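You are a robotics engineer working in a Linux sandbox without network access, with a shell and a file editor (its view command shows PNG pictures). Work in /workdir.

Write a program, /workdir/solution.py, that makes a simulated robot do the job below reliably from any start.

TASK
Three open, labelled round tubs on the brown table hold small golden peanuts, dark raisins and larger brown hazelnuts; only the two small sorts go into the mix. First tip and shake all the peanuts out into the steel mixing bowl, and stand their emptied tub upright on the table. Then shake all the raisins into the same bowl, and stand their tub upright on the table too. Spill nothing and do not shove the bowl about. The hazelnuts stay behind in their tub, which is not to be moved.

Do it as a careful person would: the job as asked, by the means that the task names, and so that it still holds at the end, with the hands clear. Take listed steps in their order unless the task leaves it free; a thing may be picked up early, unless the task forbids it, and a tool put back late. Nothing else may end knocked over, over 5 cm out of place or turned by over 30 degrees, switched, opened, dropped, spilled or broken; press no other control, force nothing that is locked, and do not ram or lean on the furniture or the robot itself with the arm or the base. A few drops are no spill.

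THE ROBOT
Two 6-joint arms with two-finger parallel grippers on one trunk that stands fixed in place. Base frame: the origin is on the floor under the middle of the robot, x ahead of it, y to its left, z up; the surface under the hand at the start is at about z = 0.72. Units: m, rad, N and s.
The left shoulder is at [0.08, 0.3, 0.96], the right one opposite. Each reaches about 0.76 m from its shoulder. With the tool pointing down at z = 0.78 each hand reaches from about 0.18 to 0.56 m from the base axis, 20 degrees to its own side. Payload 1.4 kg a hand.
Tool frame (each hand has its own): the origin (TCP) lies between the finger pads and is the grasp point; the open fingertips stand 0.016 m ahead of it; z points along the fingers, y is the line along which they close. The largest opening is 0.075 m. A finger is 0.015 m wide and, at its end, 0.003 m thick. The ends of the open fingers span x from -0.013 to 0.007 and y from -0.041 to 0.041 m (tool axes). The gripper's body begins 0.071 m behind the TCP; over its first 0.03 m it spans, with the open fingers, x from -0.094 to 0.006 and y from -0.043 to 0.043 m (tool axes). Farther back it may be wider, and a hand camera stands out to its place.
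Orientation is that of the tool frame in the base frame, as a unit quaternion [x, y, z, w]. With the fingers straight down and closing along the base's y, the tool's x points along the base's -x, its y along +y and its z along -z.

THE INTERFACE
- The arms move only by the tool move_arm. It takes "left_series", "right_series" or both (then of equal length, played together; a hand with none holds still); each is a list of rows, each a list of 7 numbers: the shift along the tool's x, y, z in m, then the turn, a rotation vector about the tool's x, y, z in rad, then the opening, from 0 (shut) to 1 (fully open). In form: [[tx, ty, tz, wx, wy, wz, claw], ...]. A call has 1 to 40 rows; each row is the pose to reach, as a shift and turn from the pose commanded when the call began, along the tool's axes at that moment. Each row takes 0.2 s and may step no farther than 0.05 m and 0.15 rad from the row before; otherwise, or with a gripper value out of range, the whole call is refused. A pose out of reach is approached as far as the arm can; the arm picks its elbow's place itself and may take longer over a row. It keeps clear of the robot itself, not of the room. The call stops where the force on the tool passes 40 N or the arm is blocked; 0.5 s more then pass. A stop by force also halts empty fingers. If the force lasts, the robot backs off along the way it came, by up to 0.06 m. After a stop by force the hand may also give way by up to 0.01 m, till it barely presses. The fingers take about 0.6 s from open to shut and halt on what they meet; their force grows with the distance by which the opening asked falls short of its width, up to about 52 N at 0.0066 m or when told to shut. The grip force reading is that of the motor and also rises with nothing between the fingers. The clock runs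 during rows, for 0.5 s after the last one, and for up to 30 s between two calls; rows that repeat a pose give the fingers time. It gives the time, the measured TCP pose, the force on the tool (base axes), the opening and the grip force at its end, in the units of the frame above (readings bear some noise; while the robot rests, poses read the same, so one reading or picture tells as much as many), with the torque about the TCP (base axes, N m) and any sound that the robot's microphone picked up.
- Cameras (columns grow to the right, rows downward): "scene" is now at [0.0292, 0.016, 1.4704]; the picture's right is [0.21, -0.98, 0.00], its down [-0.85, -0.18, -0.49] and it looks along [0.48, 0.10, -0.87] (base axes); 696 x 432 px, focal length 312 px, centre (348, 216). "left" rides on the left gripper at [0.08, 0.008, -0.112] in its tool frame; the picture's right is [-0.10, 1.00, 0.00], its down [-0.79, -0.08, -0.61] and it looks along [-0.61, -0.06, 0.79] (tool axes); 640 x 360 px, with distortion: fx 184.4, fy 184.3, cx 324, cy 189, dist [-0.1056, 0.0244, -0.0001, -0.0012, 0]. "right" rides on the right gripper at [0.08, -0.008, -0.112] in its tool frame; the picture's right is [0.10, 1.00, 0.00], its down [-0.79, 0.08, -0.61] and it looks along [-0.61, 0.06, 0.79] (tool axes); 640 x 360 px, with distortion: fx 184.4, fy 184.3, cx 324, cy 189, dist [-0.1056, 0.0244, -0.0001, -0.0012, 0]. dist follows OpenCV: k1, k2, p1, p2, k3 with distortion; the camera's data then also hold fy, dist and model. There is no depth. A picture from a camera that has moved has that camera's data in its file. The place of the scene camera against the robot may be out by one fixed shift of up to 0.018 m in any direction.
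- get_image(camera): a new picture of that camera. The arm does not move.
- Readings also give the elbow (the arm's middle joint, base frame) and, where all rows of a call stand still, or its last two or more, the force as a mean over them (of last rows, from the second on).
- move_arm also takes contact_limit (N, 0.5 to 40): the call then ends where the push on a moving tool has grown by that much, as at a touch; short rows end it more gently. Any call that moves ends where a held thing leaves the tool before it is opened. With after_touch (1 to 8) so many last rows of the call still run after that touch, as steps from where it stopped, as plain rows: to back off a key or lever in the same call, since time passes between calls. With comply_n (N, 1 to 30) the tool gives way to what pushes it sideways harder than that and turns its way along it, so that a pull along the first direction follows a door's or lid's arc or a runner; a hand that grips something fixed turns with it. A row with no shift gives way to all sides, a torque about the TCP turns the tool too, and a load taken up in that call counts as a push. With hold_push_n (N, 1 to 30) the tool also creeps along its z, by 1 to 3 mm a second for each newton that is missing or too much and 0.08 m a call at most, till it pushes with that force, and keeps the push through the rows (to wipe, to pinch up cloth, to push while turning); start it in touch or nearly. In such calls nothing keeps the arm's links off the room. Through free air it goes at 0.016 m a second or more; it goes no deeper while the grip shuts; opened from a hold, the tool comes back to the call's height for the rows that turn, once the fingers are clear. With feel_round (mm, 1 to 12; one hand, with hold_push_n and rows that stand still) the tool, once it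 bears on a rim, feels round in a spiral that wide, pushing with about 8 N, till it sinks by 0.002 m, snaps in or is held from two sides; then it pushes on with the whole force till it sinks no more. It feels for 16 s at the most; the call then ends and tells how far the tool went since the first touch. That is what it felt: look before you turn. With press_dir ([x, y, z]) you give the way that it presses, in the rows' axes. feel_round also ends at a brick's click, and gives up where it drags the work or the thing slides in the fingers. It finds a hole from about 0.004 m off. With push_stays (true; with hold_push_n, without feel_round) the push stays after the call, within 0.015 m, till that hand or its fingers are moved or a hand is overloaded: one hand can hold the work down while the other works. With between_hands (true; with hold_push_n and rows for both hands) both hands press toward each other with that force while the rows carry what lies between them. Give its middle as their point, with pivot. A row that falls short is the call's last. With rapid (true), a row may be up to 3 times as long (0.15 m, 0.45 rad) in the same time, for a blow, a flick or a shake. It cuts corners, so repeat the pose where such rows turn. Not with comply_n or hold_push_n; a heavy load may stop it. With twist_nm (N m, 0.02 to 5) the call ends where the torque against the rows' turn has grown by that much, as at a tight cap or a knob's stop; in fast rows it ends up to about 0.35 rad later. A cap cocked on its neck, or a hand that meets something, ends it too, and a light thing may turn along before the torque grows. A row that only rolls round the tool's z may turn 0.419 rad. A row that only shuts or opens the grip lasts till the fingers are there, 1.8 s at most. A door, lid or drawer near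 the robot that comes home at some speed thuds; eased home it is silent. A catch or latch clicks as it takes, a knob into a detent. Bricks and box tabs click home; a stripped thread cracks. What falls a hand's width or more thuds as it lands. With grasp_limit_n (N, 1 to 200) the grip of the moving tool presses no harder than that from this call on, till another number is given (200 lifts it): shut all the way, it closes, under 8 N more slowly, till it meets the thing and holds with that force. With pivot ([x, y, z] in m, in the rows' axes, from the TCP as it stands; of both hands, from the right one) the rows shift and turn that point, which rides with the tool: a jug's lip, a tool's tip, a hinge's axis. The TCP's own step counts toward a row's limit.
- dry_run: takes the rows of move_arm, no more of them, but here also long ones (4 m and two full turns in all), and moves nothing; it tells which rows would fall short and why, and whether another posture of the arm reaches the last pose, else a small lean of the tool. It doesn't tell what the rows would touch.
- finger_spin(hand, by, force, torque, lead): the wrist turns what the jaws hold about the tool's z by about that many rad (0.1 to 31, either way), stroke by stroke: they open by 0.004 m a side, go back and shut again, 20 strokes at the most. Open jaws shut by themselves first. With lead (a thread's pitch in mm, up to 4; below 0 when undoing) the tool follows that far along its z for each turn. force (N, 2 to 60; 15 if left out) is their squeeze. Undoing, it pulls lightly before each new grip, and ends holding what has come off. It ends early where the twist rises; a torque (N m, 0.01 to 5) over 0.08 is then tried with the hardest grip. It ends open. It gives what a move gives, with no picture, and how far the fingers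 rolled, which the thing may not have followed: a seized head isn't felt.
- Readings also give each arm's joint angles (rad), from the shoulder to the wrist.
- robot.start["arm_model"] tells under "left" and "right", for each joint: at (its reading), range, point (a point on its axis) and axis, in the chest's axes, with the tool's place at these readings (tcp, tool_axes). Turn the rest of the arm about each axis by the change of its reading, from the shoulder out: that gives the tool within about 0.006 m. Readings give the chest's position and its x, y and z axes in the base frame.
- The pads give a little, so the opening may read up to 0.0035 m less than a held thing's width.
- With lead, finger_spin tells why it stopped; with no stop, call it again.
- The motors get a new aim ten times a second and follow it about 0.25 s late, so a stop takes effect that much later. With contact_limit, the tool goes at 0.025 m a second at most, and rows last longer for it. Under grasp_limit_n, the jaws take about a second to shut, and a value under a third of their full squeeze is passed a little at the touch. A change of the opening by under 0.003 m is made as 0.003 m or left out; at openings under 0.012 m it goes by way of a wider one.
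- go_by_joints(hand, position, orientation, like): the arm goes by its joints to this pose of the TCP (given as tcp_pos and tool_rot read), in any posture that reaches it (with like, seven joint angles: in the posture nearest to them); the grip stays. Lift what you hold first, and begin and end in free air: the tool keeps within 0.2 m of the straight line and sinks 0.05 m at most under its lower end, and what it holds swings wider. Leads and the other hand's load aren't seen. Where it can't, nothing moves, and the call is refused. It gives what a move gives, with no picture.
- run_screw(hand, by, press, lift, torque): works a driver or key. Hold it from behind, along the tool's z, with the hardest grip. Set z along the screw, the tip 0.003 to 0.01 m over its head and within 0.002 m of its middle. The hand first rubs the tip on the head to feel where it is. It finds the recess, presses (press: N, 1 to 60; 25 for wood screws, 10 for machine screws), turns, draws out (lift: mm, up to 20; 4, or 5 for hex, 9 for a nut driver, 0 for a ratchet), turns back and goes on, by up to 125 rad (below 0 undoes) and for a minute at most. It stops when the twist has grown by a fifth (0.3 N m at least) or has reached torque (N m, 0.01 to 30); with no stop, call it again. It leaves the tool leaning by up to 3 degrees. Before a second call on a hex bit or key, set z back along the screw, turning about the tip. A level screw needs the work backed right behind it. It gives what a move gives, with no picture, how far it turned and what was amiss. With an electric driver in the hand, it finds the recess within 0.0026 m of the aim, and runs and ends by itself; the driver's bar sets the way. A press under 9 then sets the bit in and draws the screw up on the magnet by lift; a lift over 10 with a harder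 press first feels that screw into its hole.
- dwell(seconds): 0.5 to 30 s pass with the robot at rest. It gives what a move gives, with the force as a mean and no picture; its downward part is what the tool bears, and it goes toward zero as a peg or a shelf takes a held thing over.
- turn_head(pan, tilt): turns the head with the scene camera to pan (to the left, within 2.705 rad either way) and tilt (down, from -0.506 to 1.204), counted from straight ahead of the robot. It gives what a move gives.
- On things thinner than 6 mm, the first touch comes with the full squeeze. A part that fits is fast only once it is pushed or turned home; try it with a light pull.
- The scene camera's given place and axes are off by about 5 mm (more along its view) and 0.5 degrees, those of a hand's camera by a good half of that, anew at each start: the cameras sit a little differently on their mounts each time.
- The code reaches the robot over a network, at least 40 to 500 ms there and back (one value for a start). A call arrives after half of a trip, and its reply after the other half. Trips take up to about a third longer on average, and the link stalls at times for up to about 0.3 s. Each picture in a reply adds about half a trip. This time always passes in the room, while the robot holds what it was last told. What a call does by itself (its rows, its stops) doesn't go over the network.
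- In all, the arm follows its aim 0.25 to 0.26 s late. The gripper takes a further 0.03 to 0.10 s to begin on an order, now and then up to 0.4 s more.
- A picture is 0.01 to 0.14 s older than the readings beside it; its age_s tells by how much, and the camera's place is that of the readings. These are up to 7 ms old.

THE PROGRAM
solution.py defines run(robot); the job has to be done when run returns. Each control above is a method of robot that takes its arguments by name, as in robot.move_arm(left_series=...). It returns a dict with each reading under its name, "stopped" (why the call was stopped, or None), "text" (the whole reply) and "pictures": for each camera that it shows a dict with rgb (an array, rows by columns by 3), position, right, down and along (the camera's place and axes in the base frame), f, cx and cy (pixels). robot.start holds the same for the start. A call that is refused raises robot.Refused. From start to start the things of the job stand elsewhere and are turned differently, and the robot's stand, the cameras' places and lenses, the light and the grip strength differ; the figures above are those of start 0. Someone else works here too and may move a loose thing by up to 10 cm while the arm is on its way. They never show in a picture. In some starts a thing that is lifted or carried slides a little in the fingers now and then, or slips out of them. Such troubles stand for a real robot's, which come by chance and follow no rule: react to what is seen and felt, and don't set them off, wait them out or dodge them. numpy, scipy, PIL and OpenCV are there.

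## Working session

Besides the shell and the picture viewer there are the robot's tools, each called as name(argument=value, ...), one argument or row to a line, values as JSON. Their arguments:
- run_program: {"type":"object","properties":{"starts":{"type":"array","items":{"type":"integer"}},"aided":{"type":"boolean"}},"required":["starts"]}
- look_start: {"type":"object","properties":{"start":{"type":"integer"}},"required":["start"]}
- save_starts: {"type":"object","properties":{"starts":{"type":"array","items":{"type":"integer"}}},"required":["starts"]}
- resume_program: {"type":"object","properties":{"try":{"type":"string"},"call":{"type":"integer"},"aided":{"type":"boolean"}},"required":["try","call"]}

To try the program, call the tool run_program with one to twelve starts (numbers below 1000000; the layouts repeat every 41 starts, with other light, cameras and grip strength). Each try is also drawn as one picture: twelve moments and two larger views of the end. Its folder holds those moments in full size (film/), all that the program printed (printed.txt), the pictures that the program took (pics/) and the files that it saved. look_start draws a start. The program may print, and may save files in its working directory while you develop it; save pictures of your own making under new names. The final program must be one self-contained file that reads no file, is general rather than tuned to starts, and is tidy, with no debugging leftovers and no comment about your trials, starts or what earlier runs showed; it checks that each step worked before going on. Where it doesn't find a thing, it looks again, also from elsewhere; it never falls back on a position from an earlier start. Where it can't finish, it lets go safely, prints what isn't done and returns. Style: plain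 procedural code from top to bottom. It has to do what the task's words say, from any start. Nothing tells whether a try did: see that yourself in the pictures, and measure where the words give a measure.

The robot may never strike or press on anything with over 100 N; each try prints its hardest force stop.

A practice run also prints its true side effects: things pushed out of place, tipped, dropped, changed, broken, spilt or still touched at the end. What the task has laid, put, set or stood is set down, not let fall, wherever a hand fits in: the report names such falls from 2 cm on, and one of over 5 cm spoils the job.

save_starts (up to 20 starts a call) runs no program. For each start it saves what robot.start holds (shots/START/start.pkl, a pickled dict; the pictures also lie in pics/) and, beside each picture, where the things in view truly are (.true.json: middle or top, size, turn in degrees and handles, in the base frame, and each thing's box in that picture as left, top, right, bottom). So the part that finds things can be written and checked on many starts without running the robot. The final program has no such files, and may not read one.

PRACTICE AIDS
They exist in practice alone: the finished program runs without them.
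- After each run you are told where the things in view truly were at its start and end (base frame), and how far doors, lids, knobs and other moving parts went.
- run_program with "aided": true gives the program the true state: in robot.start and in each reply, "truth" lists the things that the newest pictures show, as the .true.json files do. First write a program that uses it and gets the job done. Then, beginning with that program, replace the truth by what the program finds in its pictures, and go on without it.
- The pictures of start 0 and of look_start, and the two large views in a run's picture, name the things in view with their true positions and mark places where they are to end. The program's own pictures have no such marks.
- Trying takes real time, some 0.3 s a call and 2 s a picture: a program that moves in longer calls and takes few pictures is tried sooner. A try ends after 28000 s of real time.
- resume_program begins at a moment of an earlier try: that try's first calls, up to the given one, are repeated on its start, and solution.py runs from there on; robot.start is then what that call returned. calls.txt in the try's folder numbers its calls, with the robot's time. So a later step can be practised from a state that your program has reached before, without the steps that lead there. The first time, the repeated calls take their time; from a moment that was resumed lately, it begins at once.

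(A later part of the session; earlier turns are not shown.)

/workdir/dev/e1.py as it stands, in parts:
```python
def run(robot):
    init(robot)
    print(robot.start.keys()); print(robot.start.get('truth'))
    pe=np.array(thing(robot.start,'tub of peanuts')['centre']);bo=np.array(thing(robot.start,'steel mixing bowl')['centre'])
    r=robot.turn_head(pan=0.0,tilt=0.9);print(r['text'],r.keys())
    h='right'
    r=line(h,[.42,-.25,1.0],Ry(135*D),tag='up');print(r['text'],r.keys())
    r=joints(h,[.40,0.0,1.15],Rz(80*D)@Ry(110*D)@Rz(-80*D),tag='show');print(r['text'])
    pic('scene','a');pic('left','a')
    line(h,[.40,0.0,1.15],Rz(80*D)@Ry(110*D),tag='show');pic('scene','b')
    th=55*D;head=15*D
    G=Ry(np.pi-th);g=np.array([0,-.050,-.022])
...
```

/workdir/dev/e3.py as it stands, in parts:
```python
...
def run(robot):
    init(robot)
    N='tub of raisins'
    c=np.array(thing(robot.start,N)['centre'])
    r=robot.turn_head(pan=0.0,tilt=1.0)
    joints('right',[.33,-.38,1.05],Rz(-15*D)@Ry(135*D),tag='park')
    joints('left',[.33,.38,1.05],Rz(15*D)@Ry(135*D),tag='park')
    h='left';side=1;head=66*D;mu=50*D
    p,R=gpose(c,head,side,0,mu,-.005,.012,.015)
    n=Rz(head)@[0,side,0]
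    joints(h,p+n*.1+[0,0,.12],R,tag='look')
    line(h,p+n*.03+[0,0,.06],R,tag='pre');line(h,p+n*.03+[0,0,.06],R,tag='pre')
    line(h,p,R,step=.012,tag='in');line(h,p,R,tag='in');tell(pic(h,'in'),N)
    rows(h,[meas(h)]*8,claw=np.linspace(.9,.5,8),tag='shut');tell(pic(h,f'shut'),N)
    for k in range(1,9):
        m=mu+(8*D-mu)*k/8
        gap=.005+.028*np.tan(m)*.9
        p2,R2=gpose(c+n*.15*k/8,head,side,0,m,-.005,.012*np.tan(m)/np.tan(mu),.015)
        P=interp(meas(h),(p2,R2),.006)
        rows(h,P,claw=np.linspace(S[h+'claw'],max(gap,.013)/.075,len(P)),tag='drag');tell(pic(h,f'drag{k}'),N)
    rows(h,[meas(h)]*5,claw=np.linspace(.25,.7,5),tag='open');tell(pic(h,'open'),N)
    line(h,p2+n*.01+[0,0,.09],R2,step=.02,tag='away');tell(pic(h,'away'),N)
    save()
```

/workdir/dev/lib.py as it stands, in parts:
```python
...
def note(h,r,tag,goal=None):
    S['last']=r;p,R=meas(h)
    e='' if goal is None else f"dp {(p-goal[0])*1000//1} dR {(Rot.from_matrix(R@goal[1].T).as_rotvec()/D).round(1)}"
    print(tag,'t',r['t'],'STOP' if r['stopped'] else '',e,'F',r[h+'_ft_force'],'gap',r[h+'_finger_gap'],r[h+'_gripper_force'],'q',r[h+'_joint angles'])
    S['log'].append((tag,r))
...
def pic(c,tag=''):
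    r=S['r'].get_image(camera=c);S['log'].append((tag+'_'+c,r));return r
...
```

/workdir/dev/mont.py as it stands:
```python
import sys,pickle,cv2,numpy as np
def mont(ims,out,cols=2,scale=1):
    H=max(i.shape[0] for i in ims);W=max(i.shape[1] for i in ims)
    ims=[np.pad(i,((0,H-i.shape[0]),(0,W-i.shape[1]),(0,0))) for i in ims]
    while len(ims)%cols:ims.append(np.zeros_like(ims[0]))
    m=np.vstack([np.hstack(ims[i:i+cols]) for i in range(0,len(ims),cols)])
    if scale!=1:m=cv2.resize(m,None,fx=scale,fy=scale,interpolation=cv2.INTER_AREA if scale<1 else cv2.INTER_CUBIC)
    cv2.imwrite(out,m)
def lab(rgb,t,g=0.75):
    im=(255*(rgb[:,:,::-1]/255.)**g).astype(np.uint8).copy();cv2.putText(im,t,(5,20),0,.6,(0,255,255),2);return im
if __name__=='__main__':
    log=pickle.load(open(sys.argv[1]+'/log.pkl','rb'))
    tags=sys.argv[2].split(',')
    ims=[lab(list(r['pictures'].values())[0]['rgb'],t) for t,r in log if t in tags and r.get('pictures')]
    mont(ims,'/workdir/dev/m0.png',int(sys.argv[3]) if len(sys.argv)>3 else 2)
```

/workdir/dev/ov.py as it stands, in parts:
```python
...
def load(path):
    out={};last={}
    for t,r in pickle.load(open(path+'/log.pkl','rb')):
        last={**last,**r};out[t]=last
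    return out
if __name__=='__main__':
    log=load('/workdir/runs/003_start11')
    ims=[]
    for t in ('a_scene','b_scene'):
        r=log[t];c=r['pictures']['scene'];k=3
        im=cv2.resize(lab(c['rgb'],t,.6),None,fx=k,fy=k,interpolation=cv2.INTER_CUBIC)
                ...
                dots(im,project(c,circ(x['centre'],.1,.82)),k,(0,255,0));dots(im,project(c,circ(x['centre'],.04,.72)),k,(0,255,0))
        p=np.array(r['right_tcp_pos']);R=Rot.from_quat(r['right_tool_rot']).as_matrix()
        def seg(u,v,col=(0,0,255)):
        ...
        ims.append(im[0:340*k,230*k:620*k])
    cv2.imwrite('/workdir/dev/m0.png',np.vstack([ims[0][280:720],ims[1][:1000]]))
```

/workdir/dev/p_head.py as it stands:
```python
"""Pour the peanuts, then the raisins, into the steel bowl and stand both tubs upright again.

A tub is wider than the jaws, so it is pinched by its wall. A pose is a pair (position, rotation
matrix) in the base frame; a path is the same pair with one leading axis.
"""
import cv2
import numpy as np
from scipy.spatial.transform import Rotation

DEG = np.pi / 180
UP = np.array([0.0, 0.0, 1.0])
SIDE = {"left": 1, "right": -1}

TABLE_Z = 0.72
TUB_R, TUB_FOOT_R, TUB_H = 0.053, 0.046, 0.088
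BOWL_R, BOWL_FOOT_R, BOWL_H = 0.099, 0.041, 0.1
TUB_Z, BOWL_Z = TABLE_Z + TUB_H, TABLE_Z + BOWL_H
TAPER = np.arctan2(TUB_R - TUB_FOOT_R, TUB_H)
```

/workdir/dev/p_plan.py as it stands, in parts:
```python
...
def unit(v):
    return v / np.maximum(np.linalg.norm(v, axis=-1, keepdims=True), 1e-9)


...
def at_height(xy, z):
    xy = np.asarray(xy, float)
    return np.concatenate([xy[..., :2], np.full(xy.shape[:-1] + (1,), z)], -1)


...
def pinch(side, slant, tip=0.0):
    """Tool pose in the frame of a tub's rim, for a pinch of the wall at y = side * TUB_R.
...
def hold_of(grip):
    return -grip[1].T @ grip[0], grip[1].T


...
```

```bash
cd /workdir; cat > dev/p_see.py <<'E'

# ---------------------------------------------------------------- seeing

EDGE_BINS = 12


def project(picture, points):
    """Pixel places of points given in the base frame; far outside the picture where they can't be seen."""
    d = points - picture["position"]
    depth = d @ picture["along"]
    x, y = (d @ picture[way] / np.maximum(depth, 1e-3) for way in ("right", "down"))
    r2 = x * x + y * y
    if "dist" in picture:
        k1, k2, p1, p2, k3 = picture["dist"]
        s = 1 + r2 * (k1 + r2 * (k2 + r2 * k3))
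        x, y = x * s + 2 * p1 * x * y + p2 * (r2 + 2 * x * x), y * s + p1 * (r2 + 2 * y * y) + 2 * p2 * x * y
    uv = np.stack([picture["cx"] + picture["f"] * x, picture["cy"] + picture.get("fy", picture["f"]) * y], -1)
    return np.where(((depth > 0.01) & (r2 < 6))[..., None], uv, -5000.0)


def look_up(image, uv, outside=0.0, layer=None):
    """Values of an image at pixel places."""
    u, v = np.rint(uv[..., 0]).astype(int), np.rint(uv[..., 1]).astype(int)
    inside = (u >= 0) & (v >= 0) & (u < image.shape[1]) & (v < image.shape[0])
    index = np.where(inside, v, 0), np.where(inside, u, 0)
    values = image[index] if layer is None else image[index + (layer,)]
    return np.where(inside if values.ndim == inside.ndim else inside[..., None], values, outside)


def region(picture, points, grow=0):
    """Mask of the convex outline of points."""
    mask = np.zeros(picture["rgb"].shape[:2], np.uint8)
    uv = project(picture, points)
    uv = uv[np.abs(uv).max(-1) < 4000]
    if len(uv) > 2:
        cv2.fillConvexPoly(mask, cv2.convexHull(np.rint(uv).astype(np.int32)), 1)
    return cv2.dilate(mask, np.ones((2 * grow + 1,) * 2, np.uint8)) > 0


def hand_mask(picture, pose, gap):
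    """The part of a hand camera's picture that its own gripper fills."""
    parts = [[[x, y, z] for x in (-0.094, 0.008) for y in (-0.047, 0.047) for z in (-0.064, -0.09)],
             [[x, y, z] for x in (-0.07, -0.015) for y in (-0.03, 0.03) for z in (-0.08, -0.15)]]
    for s in (1, -1):
        inner = s * gap / 2
        parts.append([[0.005, inner, 0.016], [-0.008, inner + s * 0.003, 0.016], [0.006, inner, -0.06],
                      [-0.08, inner, -0.055], [0.006, inner + s * 0.025, -0.06], [-0.06, inner + s * 0.04, -0.055]])
    return np.any([region(picture, pose[0] + np.array(part) @ pose[1].T, 3) for part in parts], 0)


def edge_maps(picture, median, hidden=None):
    """For each direction across an edge, how clearly each pixel lies on such an edge (0 to 1)."""
    rgb = cv2.medianBlur(picture["rgb"], median).astype(np.float32)
    r, g, b = np.moveaxis(np.log(cv2.GaussianBlur(rgb, (0, 0), 0.8) + 14), -1, 0)
    layers = np.stack([(r + g + 2 * b) / 4, 1.5 * (r - b)], -1)
    gx, gy = (cv2.Sobel(layers, cv2.CV_32F, i, 1 - i, scale=1 / 8) for i in (1, 0))
    maps = []
    for a in np.arange(EDGE_BINS) * np.pi / EDGE_BINS:
        across = np.linalg.norm(gx * np.cos(a) + gy * np.sin(a), axis=-1)
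        along = np.linalg.norm(gy * np.cos(a) - gx * np.sin(a), axis=-1)
        edge = np.maximum(across - 1.5 * along, 0)
        maps.append(edge / (edge + 0.012 + 0.7 * cv2.GaussianBlur(across, (0, 0), 5)))
    maps = np.stack(maps, -1).astype(np.float32)
    if hidden is not None:
        maps[hidden] = UNSEEN
    return maps


UNSEEN = 0.2


def outline(shape, centre, axis, eye):
    """Points on the edges of a tub or bowl, a second point along the edge for each, and their weights."""
    top, foot, height = (BOWL_R, BOWL_FOOT_R, BOWL_H) if shape == "bowl" else (TUB_R, TUB_FOOT_R, TUB_H)
    centre, axis = np.broadcast_arrays(centre, axis)
    to_eye = eye - centre
    rise = (to_eye * axis).sum(-1, keepdims=True)
    level = to_eye - rise * axis
    u = unit(level)
    v = np.cross(axis, u)

    def on_wall(angle, down):
        radius = top + (foot - top) * down
        return (centre[..., None, :] - (height * down)[..., None] * axis[..., None, :]
                + radius[..., None] * (np.cos(angle)[..., None] * u[..., None, :]
                                       + np.sin(angle)[..., None] * v[..., None, :]))

    zero = np.zeros(centre.shape[:-1] + (1,))
    if shape == "bowl":
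        angle = zero + np.linspace(-np.pi, np.pi, 72, endpoint=False)
        return on_wall(angle, 0 * angle), on_wall(angle + 0.05, 0 * angle)
    graze = np.arccos(np.clip((top + rise * (top - foot) / height) / np.linalg.norm(level, axis=-1, keepdims=True),
                              -1, 0.95))
    side = np.linspace(0.06, 0.94, 12)
    angle = np.concatenate([zero + np.linspace(-np.pi, np.pi, 36, endpoint=False),
                            graze * np.linspace(-0.95, 0.95, 16), graze + 0 * side, 0 * side - graze], -1)
    down = zero + np.concatenate([np.zeros(36), np.ones(16), side, side])
    curved = np.arange(76) < 52
    return on_wall(angle, down), on_wall(angle + 0.05 * curved, down + 0.05 * ~curved)


def edge_score(picture, maps, shape, centre, axis):
    points, further = outline(shape, centre, axis, picture["position"])
    uv = project(picture, points)
    step = project(picture, further) - uv
    across = np.rint(np.arctan2(step[..., 0], -step[..., 1]) * EDGE_BINS / np.pi).astype(int) % EDGE_BINS
    return look_up(maps, uv, UNSEEN, across).mean(-1)


def widen(maps, pixels):
    if pixels == 0:
        return maps
    wide = cv2.dilate(maps, np.ones((pixels + 1 | 1,) * 2, np.uint8))
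    return cv2.GaussianBlur(wide, (0, 0), pixels / 2)


def fit(picture, maps, shape, centre, axis, shift, lean):
    """The middle of the rim, the axis and the score of the best match near a guess.

    shift (m, one number or three) and lean (rad) say how far off the guess may be.
    """
    rng = np.random.default_rng(0)
    sideways = unit(np.cross(axis, picture["position"] - centre))
    leaning = lean * np.array([sideways, np.cross(axis, sideways)])

    def scores(x, maps):
        axes = unit(axis + x[:, 3:] @ leaning)
        centres = centre + x[:, :3] * shift + (axes - axis) * (TUB_H / 2 if shape == "tub" else 0)
        return centres, axes, edge_score(picture, maps, shape, centres, axes) - 0.004 * (x * x).sum(1)

    x = rng.normal(size=(5000, 5))
    for pixels, keep in ((8, 160), (6, 80), (4, 40), (3, 24), (2, 12), (1, 8), (0, 6), (0, 3), (0, 1)):
        centres, axes, score = scores(x, widen(maps, pixels))
        best = np.argsort(-score)[:keep]
        depth = np.linalg.norm(centre - picture["position"])
        size = (pixels + 0.7) * 0.6 * depth / picture["f"]
        spread = np.minimum(np.concatenate([size / (shift * np.ones(3)), [1.5 * size / TUB_H / max(lean, 1e-6)] * 2]), 0.5)
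        children = np.repeat(x[best], 1400 // keep, 0)
        noise = rng.normal(size=children.shape) * spread * rng.uniform(0.2, 1, (len(children), 1))
        noise[:, :3] += (rng.normal(size=(len(children), 1)) * unit(centre - picture["position"])
                         * np.minimum(2 * size / shift, 0.5))
        x = np.concatenate([x[best], children + noise])
    return centres[best[0]], axes[best[0]], score[best[0]]
E
cat > dev/t_fit.py <<'E'
exec(open('/workdir/dev/p_head.py').read()+open('/workdir/dev/p_plan.py').read()+open('/workdir/dev/p_see.py').read())
import sys,time
sys.path.insert(0,'/workdir/dev')
from ov import load
from mont import mont,lab
np.set_printoptions(precision=4,suppress=True,linewidth=200)
def draw(im,pic,shape,c,a,col):
    for u in project(pic,outline(shape,c,a,pic['position'])[0]):
        if abs(u).max()<2000: cv2.circle(im,(int(round(u[0])),int(round(u[1]))),1,col,-1)
if __name__=='__main__':
  ims=[]
  for run,h,N,tags,grip in (('003_start11','right','tub of peanuts',('pre','in','lift','tau100'),pinch(-1,55*DEG)),('004_start11','left','tub of raisins',('pre0','in','lift','wait'),pinch(1,58*DEG)),('005_start14','left','tub of raisins',('look','pre','in','near'),pinch(1,0.))):
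    log=load('/workdir/runs/'+run)
    for t in tags:
        r=log[t+'_'+h];pic=r['pictures'][h]
        pose=np.array(r[h+'_tcp_pos']),Rotation.from_quat(r[h+'_tool_rot']).as_matrix()
        hid=hand_mask(pic,pose,r[h+'_finger_gap'])
        t0=time.time()
        maps=edge_maps(pic,5,hid)
        if t in('pre','in','pre0','look'):
            c=[x for x in r['truth'] if x['name']==N][0]['centre'];c=at_height(c,TUB_Z);a=UP;sh,le=.015,3*DEG
        else:
            ho=hold_of(grip);c=pose[0]+pose[1]@ho[0];a=pose[1]@ho[1][:,2];sh,le=.008,5*DEG
        c1,a1,s=fit(pic,maps,'tub',c,a,sh,le)
        print(run,t,'score',round(s,3),'d',(c1-c),'tool d',pose[1].T@(c1-c),'axis deg',(pose[1].T@np.cross(a,a1)/DEG).round(1),round(time.time()-t0,2))
        im=lab(pic['rgb'],t);im[cv2.morphologyEx(hid.astype(np.uint8),cv2.MORPH_GRADIENT,np.ones((2,2),np.uint8))>0]=(255,0,0)
        draw(im,pic,'tub',c,a,(0,0,255));draw(im,pic,'tub',c1,a1,(0,255,0));ims.append(im[:300,130:530])
  mont(ims,'/workdir/dev/m0.png',4)
E
python3 dev/t_fit.py
```

```text
003_start11 pre score 0.426 d [-0.0031  0.0002  0.0195] tool d [-0.0142  0.001  -0.0137] axis deg [ 0.1  0.2 -0.1] 0.66
003_start11 in score 0.345 d [ 0.0086  0.008  -0.0215] tool d [0.0118 0.0055 0.0208] axis deg [-0.5  4.2  0.7] 0.52
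003_start11 lift score 0.39 d [-0.0051 -0.0014  0.0033] tool d [ 0.0007 -0.     -0.0062] axis deg [ 0.6 -4.8 -1.5] 0.51
003_start11 tau100 score 0.452 d [-0.0036  0.0016  0.0029] tool d [ 0.     -0.0007 -0.0048] axis deg [ 0.4 -3.8 -1.2] 0.49
004_start11 pre0 score 0.428 d [-0.0045  0.0003  0.0069] tool d [-0.0037 -0.0015 -0.0072] axis deg [ 0.3  0.  -0.4] 0.5
004_start11 in score 0.386 d [-0.0013  0.0032  0.0061] tool d [-0.0039  0.0024 -0.0053] axis deg [ 0.6 -1.1 -0.9] 0.5
004_start11 lift score 0.361 d [-0.0054  0.0026  0.0072] tool d [-0.0028  0.0002 -0.009 ] axis deg [-0.3 -4.2  1. ] 0.53
004_start11 wait score 0.475 d [-0.0079 -0.0046  0.002 ] tool d [-0.0029  0.0002 -0.0089] axis deg [ 0.3 -4.3  0.2] 0.53
005_start14 look score 0.59 d [-0.0029 -0.0003  0.0075] tool d [ 0.0014 -0.0049 -0.0063] axis deg [ 0.   2.6 -4. ] 0.55
005_start14 pre score 0.547 d [-0.0035  0.0002  0.0088] tool d [ 0.0012 -0.0056 -0.0076] axis deg [ 0.6  2.5 -3.8] 0.52
005_start14 in score 0.428 d [ 0.0001  0.0036 -0.0075] tool d [-0.0033  0.007   0.003 ] axis deg [-0.   2.1 -3.1] 0.51
005_start14 near score 0.574 d [ 0.004  -0.0063 -0.0146] tool d [ 0.0042 -0.003   0.0155] axis deg [-1.5  5.4 -0.4] 0.5
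```

```bash
cd /workdir && ls -la . dev runs && cat dev/p_head.py dev/p_plan.py
```

```text
.:
total 32
drwxr-xr-x  7 agent agent 4096 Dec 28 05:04 .
drwxr-xr-x 22 root  root  4096 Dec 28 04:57 ..
drwxr-xr-x  2 agent agent 4096 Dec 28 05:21 dev
drwxr-xr-x  2 agent agent 4096 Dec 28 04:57 pics
drwxr-xr-x  7 agent agent 4096 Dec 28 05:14 runs
drwxr-xr-x 33 agent agent 4096 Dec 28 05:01 shots
-rw-r--r--  1 agent agent 3766 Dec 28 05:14 solution.py
drwxr-xr-x  3 agent agent 4096 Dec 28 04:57 start0

dev:
total 9208
drwxr-xr-x 2 agent agent    4096 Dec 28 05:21 .
drwxr-xr-x 7 agent agent    4096 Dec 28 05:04 ..
-rw-r--r-- 1 agent agent    1718 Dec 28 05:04 e1.py
-rw-r--r-- 1 agent agent    2426 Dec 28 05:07 e2.py
-rw-r--r-- 1 agent agent    1343 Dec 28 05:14 e3.py
-rw-r--r-- 1 agent agent    3407 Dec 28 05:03 kin.py
-rw-r--r-- 1 agent agent     786 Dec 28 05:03 kin0.py
-rw-r--r-- 1 agent agent    2423 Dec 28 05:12 lib.py
-rw-r--r-- 1 agent agent 2278247 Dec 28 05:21 m0.png
-rw-r--r-- 1 agent agent 2628656 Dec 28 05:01 m1.png
-rw-r--r-- 1 agent agent 3038088 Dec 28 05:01 m2.png
-rw-r--r-- 1 agent agent     917 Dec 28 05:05 mont.py
-rw-r--r-- 1 agent agent    2130 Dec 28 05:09 ov.py
-rw-r--r-- 1 agent agent     634 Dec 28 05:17 p_head.py
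-rw-r--r-- 1 agent agent   16786 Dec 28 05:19 p_plan.py
-rw-r--r-- 1 agent agent    7044 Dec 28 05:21 p_see.py
-rw-r--r-- 1 agent agent     732 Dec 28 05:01 show.py
-rw-r--r-- 1 agent agent    1795 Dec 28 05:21 t_fit.py
-rw-r--r-- 1 agent agent    1442 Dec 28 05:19 t_plan.py
-rw-r--r-- 1 agent agent    1138 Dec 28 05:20 t_plan2.py
-rw-r--r-- 1 agent agent 1386064 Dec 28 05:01 z.png

runs:
total 28
drwxr-xr-x 7 agent agent 4096 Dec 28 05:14 .
drwxr-xr-x 7 agent agent 4096 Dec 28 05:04 ..
drwxr-xr-x 4 agent agent 4096 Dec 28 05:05 003_start11
drwxr-xr-x 4 agent agent 4096 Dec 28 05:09 004_start11
drwxr-xr-x 4 agent agent 4096 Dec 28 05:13 005_start14
drwxr-xr-x 4 agent agent 4096 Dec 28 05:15 006_start0
drwxr-xr-x 4 agent agent 4096 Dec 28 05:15 006_start14
"""Pour the peanuts, then the raisins, into the steel bowl and stand both tubs upright again.

A tub is wider than the jaws, so it is pinched by its wall. A pose is a pair (position, rotation
matrix) in the base frame; a path is the same pair with one leading axis.
"""
import cv2
import numpy as np
from scipy.spatial.transform import Rotation

DEG = np.pi / 180
UP = np.array([0.0, 0.0, 1.0])
SIDE = {"left": 1, "right": -1}

TABLE_Z = 0.72
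TUB_R, TUB_FOOT_R, TUB_H = 0.053, 0.046, 0.088
BOWL_R, BOWL_FOOT_R, BOWL_H = 0.099, 0.041, 0.1
TUB_Z, BOWL_Z = TABLE_Z + TUB_H, TABLE_Z + BOWL_H
TAPER = np.arctan2(TUB_R - TUB_FOOT_R, TUB_H)

# ---------------------------------------------------------------- geometry


def turn(axis, angle):
    """Rotation matrices about the x, y or z axis (0, 1, 2) for an array of angles."""
    angle = np.asarray(angle, float)
    i, j = (axis + 1) % 3, (axis + 2) % 3
    R = np.zeros(angle.shape + (3, 3))
    R[..., axis, axis] = 1
    R[..., i, i] = R[..., j, j] = np.cos(angle)
    R[..., j, i] = np.sin(angle)
    R[..., i, j] = -np.sin(angle)
    return R


def rot(vector):
    vector = np.asarray(vector, float)
    return Rotation.from_rotvec(vector.reshape(-1, 3)).as_matrix().reshape(vector.shape + (3,))


def rotvec(R):
    return Rotation.from_matrix(R.reshape(-1, 3, 3)).as_rotvec().reshape(R.shape[:-1])


def apply(R, v):
    return (R @ np.asarray(v, float)[..., None])[..., 0]


def inverse(R):
    return np.swapaxes(R, -1, -2)


def unit(v):
    return v / np.maximum(np.linalg.norm(v, axis=-1, keepdims=True), 1e-9)


def ring(radius, z, count):
    a = np.arange(count) * 2 * np.pi / count
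    return np.stack([radius * np.cos(a), radius * np.sin(a), np.full(count, z)], -1)


def at_height(xy, z):
    xy = np.asarray(xy, float)
    return np.concatenate([xy[..., :2], np.full(xy.shape[:-1] + (1,), z)], -1)


def between(a, b, count):
    """The straight path from pose a to pose b, both included."""
    s = np.linspace(0, 1, count)[:, None]
    return a[0] + s * (b[0] - a[0]), a[1] @ rot(s * rotvec(a[1].T @ b[1]))


def through(poses, count=6):
    parts = [between(a, b, count) for a, b in zip(poses, poses[1:])]
    return np.concatenate([p for p, _ in parts]), np.concatenate([R for _, R in parts])


# ---------------------------------------------------------------- the arms and what is in their way

UPPER_ARM, FOREARM, FOREARM_BEND = 0.264, np.hypot(0.245, 0.06), np.arctan2(0.06, 0.245)
JOINT_LOW = np.array([-1.7, -1.5, 0.42, -1.53, -1.48, -2.05])
JOINT_HIGH = np.array([1.7, 2.0, 3.0, 1.53, 1.48, 2.05])
# Balls that cover the hand, in the tool frame: x, y, z, radius. The first six are the fingers.
HAND_BALLS = np.array([
    [-0.003, 0.028, 0.005, 0.012], [-0.003, -0.028, 0.005, 0.012],
    [-0.012, 0.034, -0.028, 0.02], [-0.012, -0.034, -0.028, 0.02],
    [-0.015, 0.042, -0.058, 0.024], [-0.015, -0.042, -0.058, 0.024],
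    [-0.06, 0.03, -0.066, 0.03], [-0.06, -0.03, -0.066, 0.03], [-0.025, 0, -0.085, 0.032],
    [-0.044, 0, -0.12, 0.034], [-0.044, 0, -0.166, 0.04],
    [0.035, 0, -0.125, 0.014], [0.084, 0, -0.119, 0.023]])
ARM_RADII = np.array([0.045, 0.045, 0.045, 0.045])
TUB_POINTS = np.concatenate([ring(TUB_R, 0, 12), ring((TUB_R + TUB_FOOT_R) / 2, -TUB_H / 2, 12),
                             ring(TUB_FOOT_R, -TUB_H, 12)])
CARRY_Z = BOWL_Z + 0.035 + TUB_H


def shoulder(hand):
    return np.array([0.06, 0.3 * SIDE[hand], 0.96])


def park_pose(hand):
    s = SIDE[hand]
    return np.array([0.28, 0.45 * s, 1.07]), turn(2, s * 34 * DEG) @ turn(1, 130 * DEG)


def posture(hand, p, R):
    """Inverse kinematics: joint angles, room left in the joints (rad), and points along the arm."""
    x, z = R[..., 0], R[..., 2]
    wrist = p - 0.1663 * z - 0.044 * x
    d = wrist - shoulder(hand)
    yaw = np.arctan2(d[..., 1], d[..., 0])
    out = np.stack([np.cos(yaw), np.sin(yaw), 0 * yaw], -1)
    pitch = np.arctan2(-z[..., 2], (z * out).sum(-1))
    swing = np.arcsin(np.clip(np.cross(out, z)[..., 2], -1, 1))
    back = np.sin(pitch)[..., None] * out + np.cos(pitch)[..., None] * UP
    roll = np.arctan2((x * np.cross(back, z)).sum(-1), -(x * back).sum(-1))
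    r = np.hypot(d[..., 0], d[..., 1]) - 0.02 - 0.074 * np.cos(pitch)
    h = d[..., 2] + 0.074 * np.sin(pitch)
    span = np.hypot(r, h)
    rise = np.arccos(np.clip((UPPER_ARM**2 + span**2 - FOREARM**2) / (2 * UPPER_ARM * span), -1, 1))
    bend = np.arccos(np.clip((span**2 - UPPER_ARM**2 - FOREARM**2) / (2 * UPPER_ARM * FOREARM), -1, 1))
    lean = np.pi / 2 - np.arctan2(h, r) - rise
    elbow = bend + FOREARM_BEND
    q = np.stack([yaw, lean, elbow, pitch - lean - elbow + np.pi / 2, swing, roll], -1)
    room = np.minimum(q - JOINT_LOW, JOINT_HIGH - q).min(-1)
    root = shoulder(hand) + 0.02 * out
    knuckle = root + r[..., None] * out + h[..., None] * UP
    crook = root + UPPER_ARM * (np.sin(lean)[..., None] * out + np.cos(lean)[..., None] * UP)
    points = np.stack([wrist + 0.07 * back, knuckle, 0.7 * knuckle + 0.3 * crook,
                       0.4 * knuckle + 0.6 * crook], -2)
    return q, room, points


def arm_balls(hand, p, R):
    """Joint angles, joint room, and the centres and radii of balls that cover hand and forearm."""
    q, room, points = posture(hand, p, R)
    centres = p[..., None, :] + HAND_BALLS[:, :3] @ inverse(R)
    return q, room, np.concatenate([centres, points], -2), np.concatenate([HAND_BALLS[:, 3], ARM_RADII])


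def tub_points(p, R, hold):
    """Points on a held tub. hold is the pose of the middle of its rim in the tool frame."""
    return p[..., None, :] + (hold[0] + TUB_POINTS @ hold[1].T) @ inverse(R)


def obstacles(world, but=None):
    """The bowl and the tubs as upright cylinders: x, y, radius, top."""
    return np.array([[*xy, BOWL_R, BOWL_Z] if name == "bowl" else [*xy, TUB_R + 0.002, TUB_Z]
                     for name, xy in world.items() if name != but])


def clearance(hand, points, radii, things):
    """Least distance from balls to the cylinders, the robot's deck and the parked other hand."""
    best = np.full(points.shape[:-1], 1.0)
    for x, y, radius, top in things:
        aside = np.hypot(points[..., 0] - x, points[..., 1] - y) - radius
        above = points[..., 2] - top
        best = np.minimum(best, np.hypot(np.maximum(aside, 0), np.maximum(above, 0))
                          + np.minimum(np.maximum(aside, above), 0))
    deck = np.abs(points - [0, 0, 0.85]) - [0.155, 0.435, 0.02]
    best = np.minimum(best, np.linalg.norm(np.maximum(deck, 0), axis=-1) + np.minimum(deck.max(-1), 0))
    for centre, radius in (([0.06, 0.3, 0.92], 0.06), ([0.06, -0.3, 0.92], 0.06),
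                           ([0.21, -0.4 * SIDE[hand], 1.13], 0.14)):
        best = np.minimum(best, np.linalg.norm(points - centre, axis=-1) - radius)
    return (best - radii).min(-1)


def strain(room, clear):
    """Cost of passing near a joint's end or near an obstacle; infinite where it is too near."""
    cost = np.exp(-np.maximum(room, 0) / 0.08) + 2 * np.exp(-(np.maximum(clear, 0) - 0.008) / 0.012)
    return np.where((room > 0) & (clear > 0.008), cost, np.inf)


def path_strain(hand, path, things, hold=None):
    """The worst strain along paths (last leading axis), with a tub in the hand or without."""
    q, room, centres, radii = arm_balls(hand, *path)
    clear = np.minimum(clearance(hand, centres, radii, things),
                       (centres[..., 2] - radii).min(-1) - TABLE_Z - 0.012)
    if hold is not None:
        clear = np.minimum(clear, clearance(hand, tub_points(*path, hold), -0.004, things))
    smooth = np.abs(np.diff(q, axis=-2)).max(axis=(-1, -2), initial=0) < 0.8
    return np.where(smooth, strain(room.min(-1), clear.min(-1)), np.inf)


# ---------------------------------------------------------------- planning

PINCH_DEPTH = 0.02


def pinch(side, slant, tip=0.0):
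    """Tool pose in the frame of a tub's rim, for a pinch of the wall at y = side * TUB_R.

    slant leans the fingers along the wall, toward +x; tip leans them across it, toward the middle.
    """
    side, slant, tip = np.broadcast_arrays(side, slant, tip)
    wall = turn(0, -side * (TAPER + tip))
    ahead = 0.5 * (PINCH_DEPTH * np.tan(slant) + 0.007 / np.cos(slant) - 0.016 * np.sin(slant)) - 0.007
    across = side * (0.01 * np.tan(tip) - 0.002 - 0.003 * np.sin(slant))
    depth = PINCH_DEPTH - 0.006 * np.sin(tip)
    p = side[..., None] * [0, TUB_R, 0] + apply(wall, np.stack([ahead, across, -depth], -1))
    return p, wall @ turn(1, np.pi - slant)


def on_tub(xy, heading, grip, z=TUB_Z):
    """Tool pose for a pinch of an upright tub whose rim frame is turned by heading."""
    F = turn(2, heading)
    return at_height(xy, z) + apply(F, grip[0]), F @ grip[1]


def hold_of(grip):
    return -grip[1].T @ grip[0], grip[1].T


def approach(pose, tip=0.0):
    """The poses to look from and to hover at before the fingers go down over the wall."""
    p, R = pose
    flat = R[..., 2] * [1, 1, 0]
    forward = unit(flat)
    hover = p + UP * 0.05 - flat * (0.025 + 0.02 * np.sin(tip))[..., None]
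    nod = np.minimum(0.45 * np.arccos(-R[..., 2, 2]), 22 * DEG)
    look = p + UP * 0.1 - forward * (0.02 + 0.12 * np.linalg.norm(flat, axis=-1, keepdims=True) ** 2)
    return (look, rot(np.cross(UP, forward) * nod[..., None]) @ R), (hover, R)


def approach_strain(hand, pose, things, tip=0.0):
    look, hover = approach(pose, tip)
    path = np.stack([look[0], hover[0], pose[0]], -2), np.stack([look[1], hover[1], pose[1]], -3)
    return path_strain(hand, path, things)


def pour_poses(frames, hold, bowl):
    """Tool poses that keep a tub's lowest lip just short of the bowl's middle, low over its rim."""
    axis = frames[..., 2]
    toward = unit(axis * [1, 1, 0] + 1e-3 * axis[..., -1:, :] * [1, 1, 0])
    cos, sin = axis[..., 2:], np.linalg.norm(axis[..., :2], axis=-1, keepdims=True)
    lip = at_height(bowl, BOWL_Z + 0.028) - 0.012 * toward + UP * (TUB_H + 0.007) * np.maximum(cos, 0)
    R = frames @ hold[1].T
    return lip - TUB_R * (cos * toward - sin * UP) - apply(R, hold[0]), R, lip


def pour_strain(hand, frames, hold, world, name):
    p, R, lip = pour_poses(frames, hold, world["bowl"])
    cost = path_strain(hand, (p, R), obstacles(world, name), hold)
    _, _, centres, radii = arm_balls(hand, p, R)
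    offset = centres - lip[..., None, :]
    offset[..., 2] = np.maximum(offset[..., 2], 0)
    stream = (np.linalg.norm(offset, axis=-1) - radii).min(-1)
    lip_y = apply(inverse(frames), UP)[..., 1] * np.sign(apply(hold[1].T, hold[0])[1])
    flowing = frames[..., 2, 2] < np.cos(65 * DEG)
    in_stream = flowing & ((stream < 0.04) | (lip_y > -0.1))
    return np.where(in_stream.any(-1), np.inf, cost)


def plan_pours(hand, hold, world, name):
    """Ways to pour, best first: (cost, heading of the upright tub, the tub's frames while it tips)."""
    way, lip, tilt = np.meshgrid(np.arange(0, 360, 10) * DEG, np.arange(-80, 81, 16) * DEG,
                                 np.array([120, 126, 132]) * DEG, indexing="ij")
    ends = (turn(2, way) @ turn(1, tilt) @ turn(2, -lip)).reshape(-1, 3, 3)
    shortfall = ((132 * DEG - tilt.ravel()) / (12 * DEG)) ** 2
    end_cost = pour_strain(hand, ends[:, None], hold, world, name) + shortfall
    order = [i for i in np.argsort(end_cost)[:24] if np.isfinite(end_cost[i])]
    if not order:
        return []
    reach = world["bowl"] - shoulder(hand)[:2]
    headings = np.arctan2(reach[1], reach[0]) + np.arange(-60, 61, 15) * DEG
    starts = turn(2, headings)[:, None]
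    spin = rotvec(ends[order] @ inverse(starts))
    frames = rot(spin[:, :, None] * np.linspace(0, 1, 14)[:, None]) @ starts[:, :, None]
    cost = (pour_strain(hand, frames, hold, world, name) + shortfall[order]
            + 0.3 * np.linalg.norm(spin, axis=-1) - 0.6)
    cost[frames[..., 2, 2].argmin(-1) < 12] = np.inf
    best = cost.argmin(1)
    pours = [(cost[i, j], headings[i], rot(spin[i, j] * np.linspace(0, 1, 61)[:, None]) @ starts[i, 0])
             for i, j in enumerate(best) if np.isfinite(cost[i, j])]
    return sorted(pours, key=lambda pour: pour[0])


def plan_carry(hand, low, high, hold, things):
    """Cost and poses from a tub standing at tool pose low, up and across to tool pose high."""
    home = unit((shoulder(hand) - low[0]) * [1, 1, 0])
    best = np.inf, None
    for shift in (0.0, 0.025, 0.05, -0.03, -0.06):
        for lift in (0.5, 1.0):
            start = low[0] + UP * 0.02 + home * shift * (1 - lift)
            top = low[0] + UP * (CARRY_Z - TUB_Z) + home * shift
            poses = [low, (start, low[1]), (top, low[1]), high]
            path = through(poses[1:], 8)
            cost = path_strain(hand, path, things, hold) + 3 * abs(shift) + 0.01 * (1 - lift)
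            if cost < best[0]:
                best = cost, poses
    return best


def pour_table(world, name):
    """For each hand, side of the tub and slant of the fingers: the pinch and the ways to pour."""
    table = []
    for hand in SIDE:
        for side in (1, -1):
            for slant in np.array([44, 49, 54]) * DEG:
                grip = pinch(side, slant)
                pours = plan_pours(hand, hold_of(grip), world, name)
                if pours:
                    table.append((hand, grip, pours))
    return table


def plan_pick(table, world, name, xy, tries=8):
    """The best way to take a tub that stands at xy and to pour it; None if there is none."""
    things = obstacles(world, name)
    headings = np.arange(0, 360, 8) * DEG
    options = []
    for hand, grip, pours in table:
        cost = approach_strain(hand, on_tub(xy, headings, grip), things)
        options += [(cost[i] + pours[0][0], cost[i], hand, grip, headings[i], pours)
                    for i in np.argsort(cost)[:3] if np.isfinite(cost[i])]
    best = None
    for least, own, hand, grip, heading, pours in sorted(options, key=lambda o: o[0])[:tries]:
        if best and best["cost"] < least:
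            break
        for pour_cost, _, frames in pours[:2]:
            p, R, _ = pour_poses(frames, hold_of(grip), world["bowl"])
            carry_cost, _ = plan_carry(hand, on_tub(xy, heading, grip), (p[0], R[0]), hold_of(grip), things)
            cost = own + pour_cost + 0.5 * carry_cost
            if cost < (best["cost"] if best else np.inf):
                best = {"cost": cost, "hand": hand, "grip": grip, "heading": heading}
    return best


def drag_path(xy, heading, side, length, tips, count):
    """Tool poses that draw a tub by its near wall while the hand straightens from tips[0] to tips[1]."""
    s = np.linspace(0, 1, count)
    heading, length = np.asarray(heading)[..., None], np.asarray(length)[..., None]
    tip = tips[0][..., None] + (tips[1] - tips[0])[..., None] * s
    places = xy + (side * length * s)[..., None] * turn(2, heading)[..., :2, 1]
    return on_tub(places, heading + 0 * s, pinch(side, 0.0, tip)), places, tip


def least_tip(hand, xy, heading, side, things):
    """How far the fingers have to lean over the near wall of a tub at xy to be within reach."""
    tips = np.arange(4, 60, 2) * DEG
    p, R = on_tub(xy[..., None, :], heading[..., None] + 0 * tips, pinch(side, 0.0, tips))
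    cost = path_strain(hand, (p[..., None, :], R[..., None, :, :]), things) + 2.5 * tips
    return tips[cost.argmin(-1)]


def plan_drag(table, world, name, bare):
    """The best way to draw a tub to a place where it can be taken; bare(xy) is the share of free table."""
    things, xy = obstacles(world, name), world[name]
    options = []
    for hand in SIDE:
        home = shoulder(hand)[:2] - xy
        for side in (1, -1):
            heading, length = (a.ravel() for a in np.meshgrid(
                np.arctan2(home[1], home[0]) - side * np.pi / 2 + np.arange(-60, 61, 10) * DEG,
                np.arange(0.06, 0.25, 0.03)))
            goal = xy + side * length[:, None] * turn(2, heading)[:, :2, 1]
            tips = (least_tip(hand, xy + 0 * goal, heading, side, things),
                    least_tip(hand, goal, heading, side, things))
            (p, R), places, _ = drag_path(xy, heading, side, length, tips, 9)
            gaps = np.linalg.norm(places[..., None, :] - things[:, :2], axis=-1) - things[:, 2] - TUB_R
            squeeze = np.minimum(gaps - np.minimum(gaps[:, :1], 0.025) + 0.025, 0.1).min((1, 2))
            cost = (path_strain(hand, (p, R), things) + strain(1.0, squeeze - 0.008)
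                    + 0.5 * approach_strain(hand, (p[:, 0], R[:, 0]), things, tips[0])
                    + tips[0] + 2 * np.maximum(tips[1] - 15 * DEG, 0) + 2 * length)
            cost[tips[1] > 32 * DEG] = np.inf
            options += [{"cost": cost[i], "hand": hand, "side": side, "heading": heading[i], "length": length[i],
                         "tips": (tips[0][i], tips[1][i]), "goal": goal[i]} for i in np.flatnonzero(cost < np.inf)]
    best, tried = None, []
    for option in sorted(options, key=lambda o: o["cost"]):
        if len(tried) == 14 or (best and option["cost"] + 1.2 > best["cost"]):
            break
        if any(np.linalg.norm(option["goal"] - other) < 0.025 for other in tried):
            continue
        tried.append(option["goal"])
        pick = plan_pick(table, world, name, option["goal"], 3)
        if pick:
            option["cost"] += pick["cost"] + 6 * (1 - bare(option["goal"]))
            if not best or option["cost"] < best["cost"]:
                best = option
    return best
```

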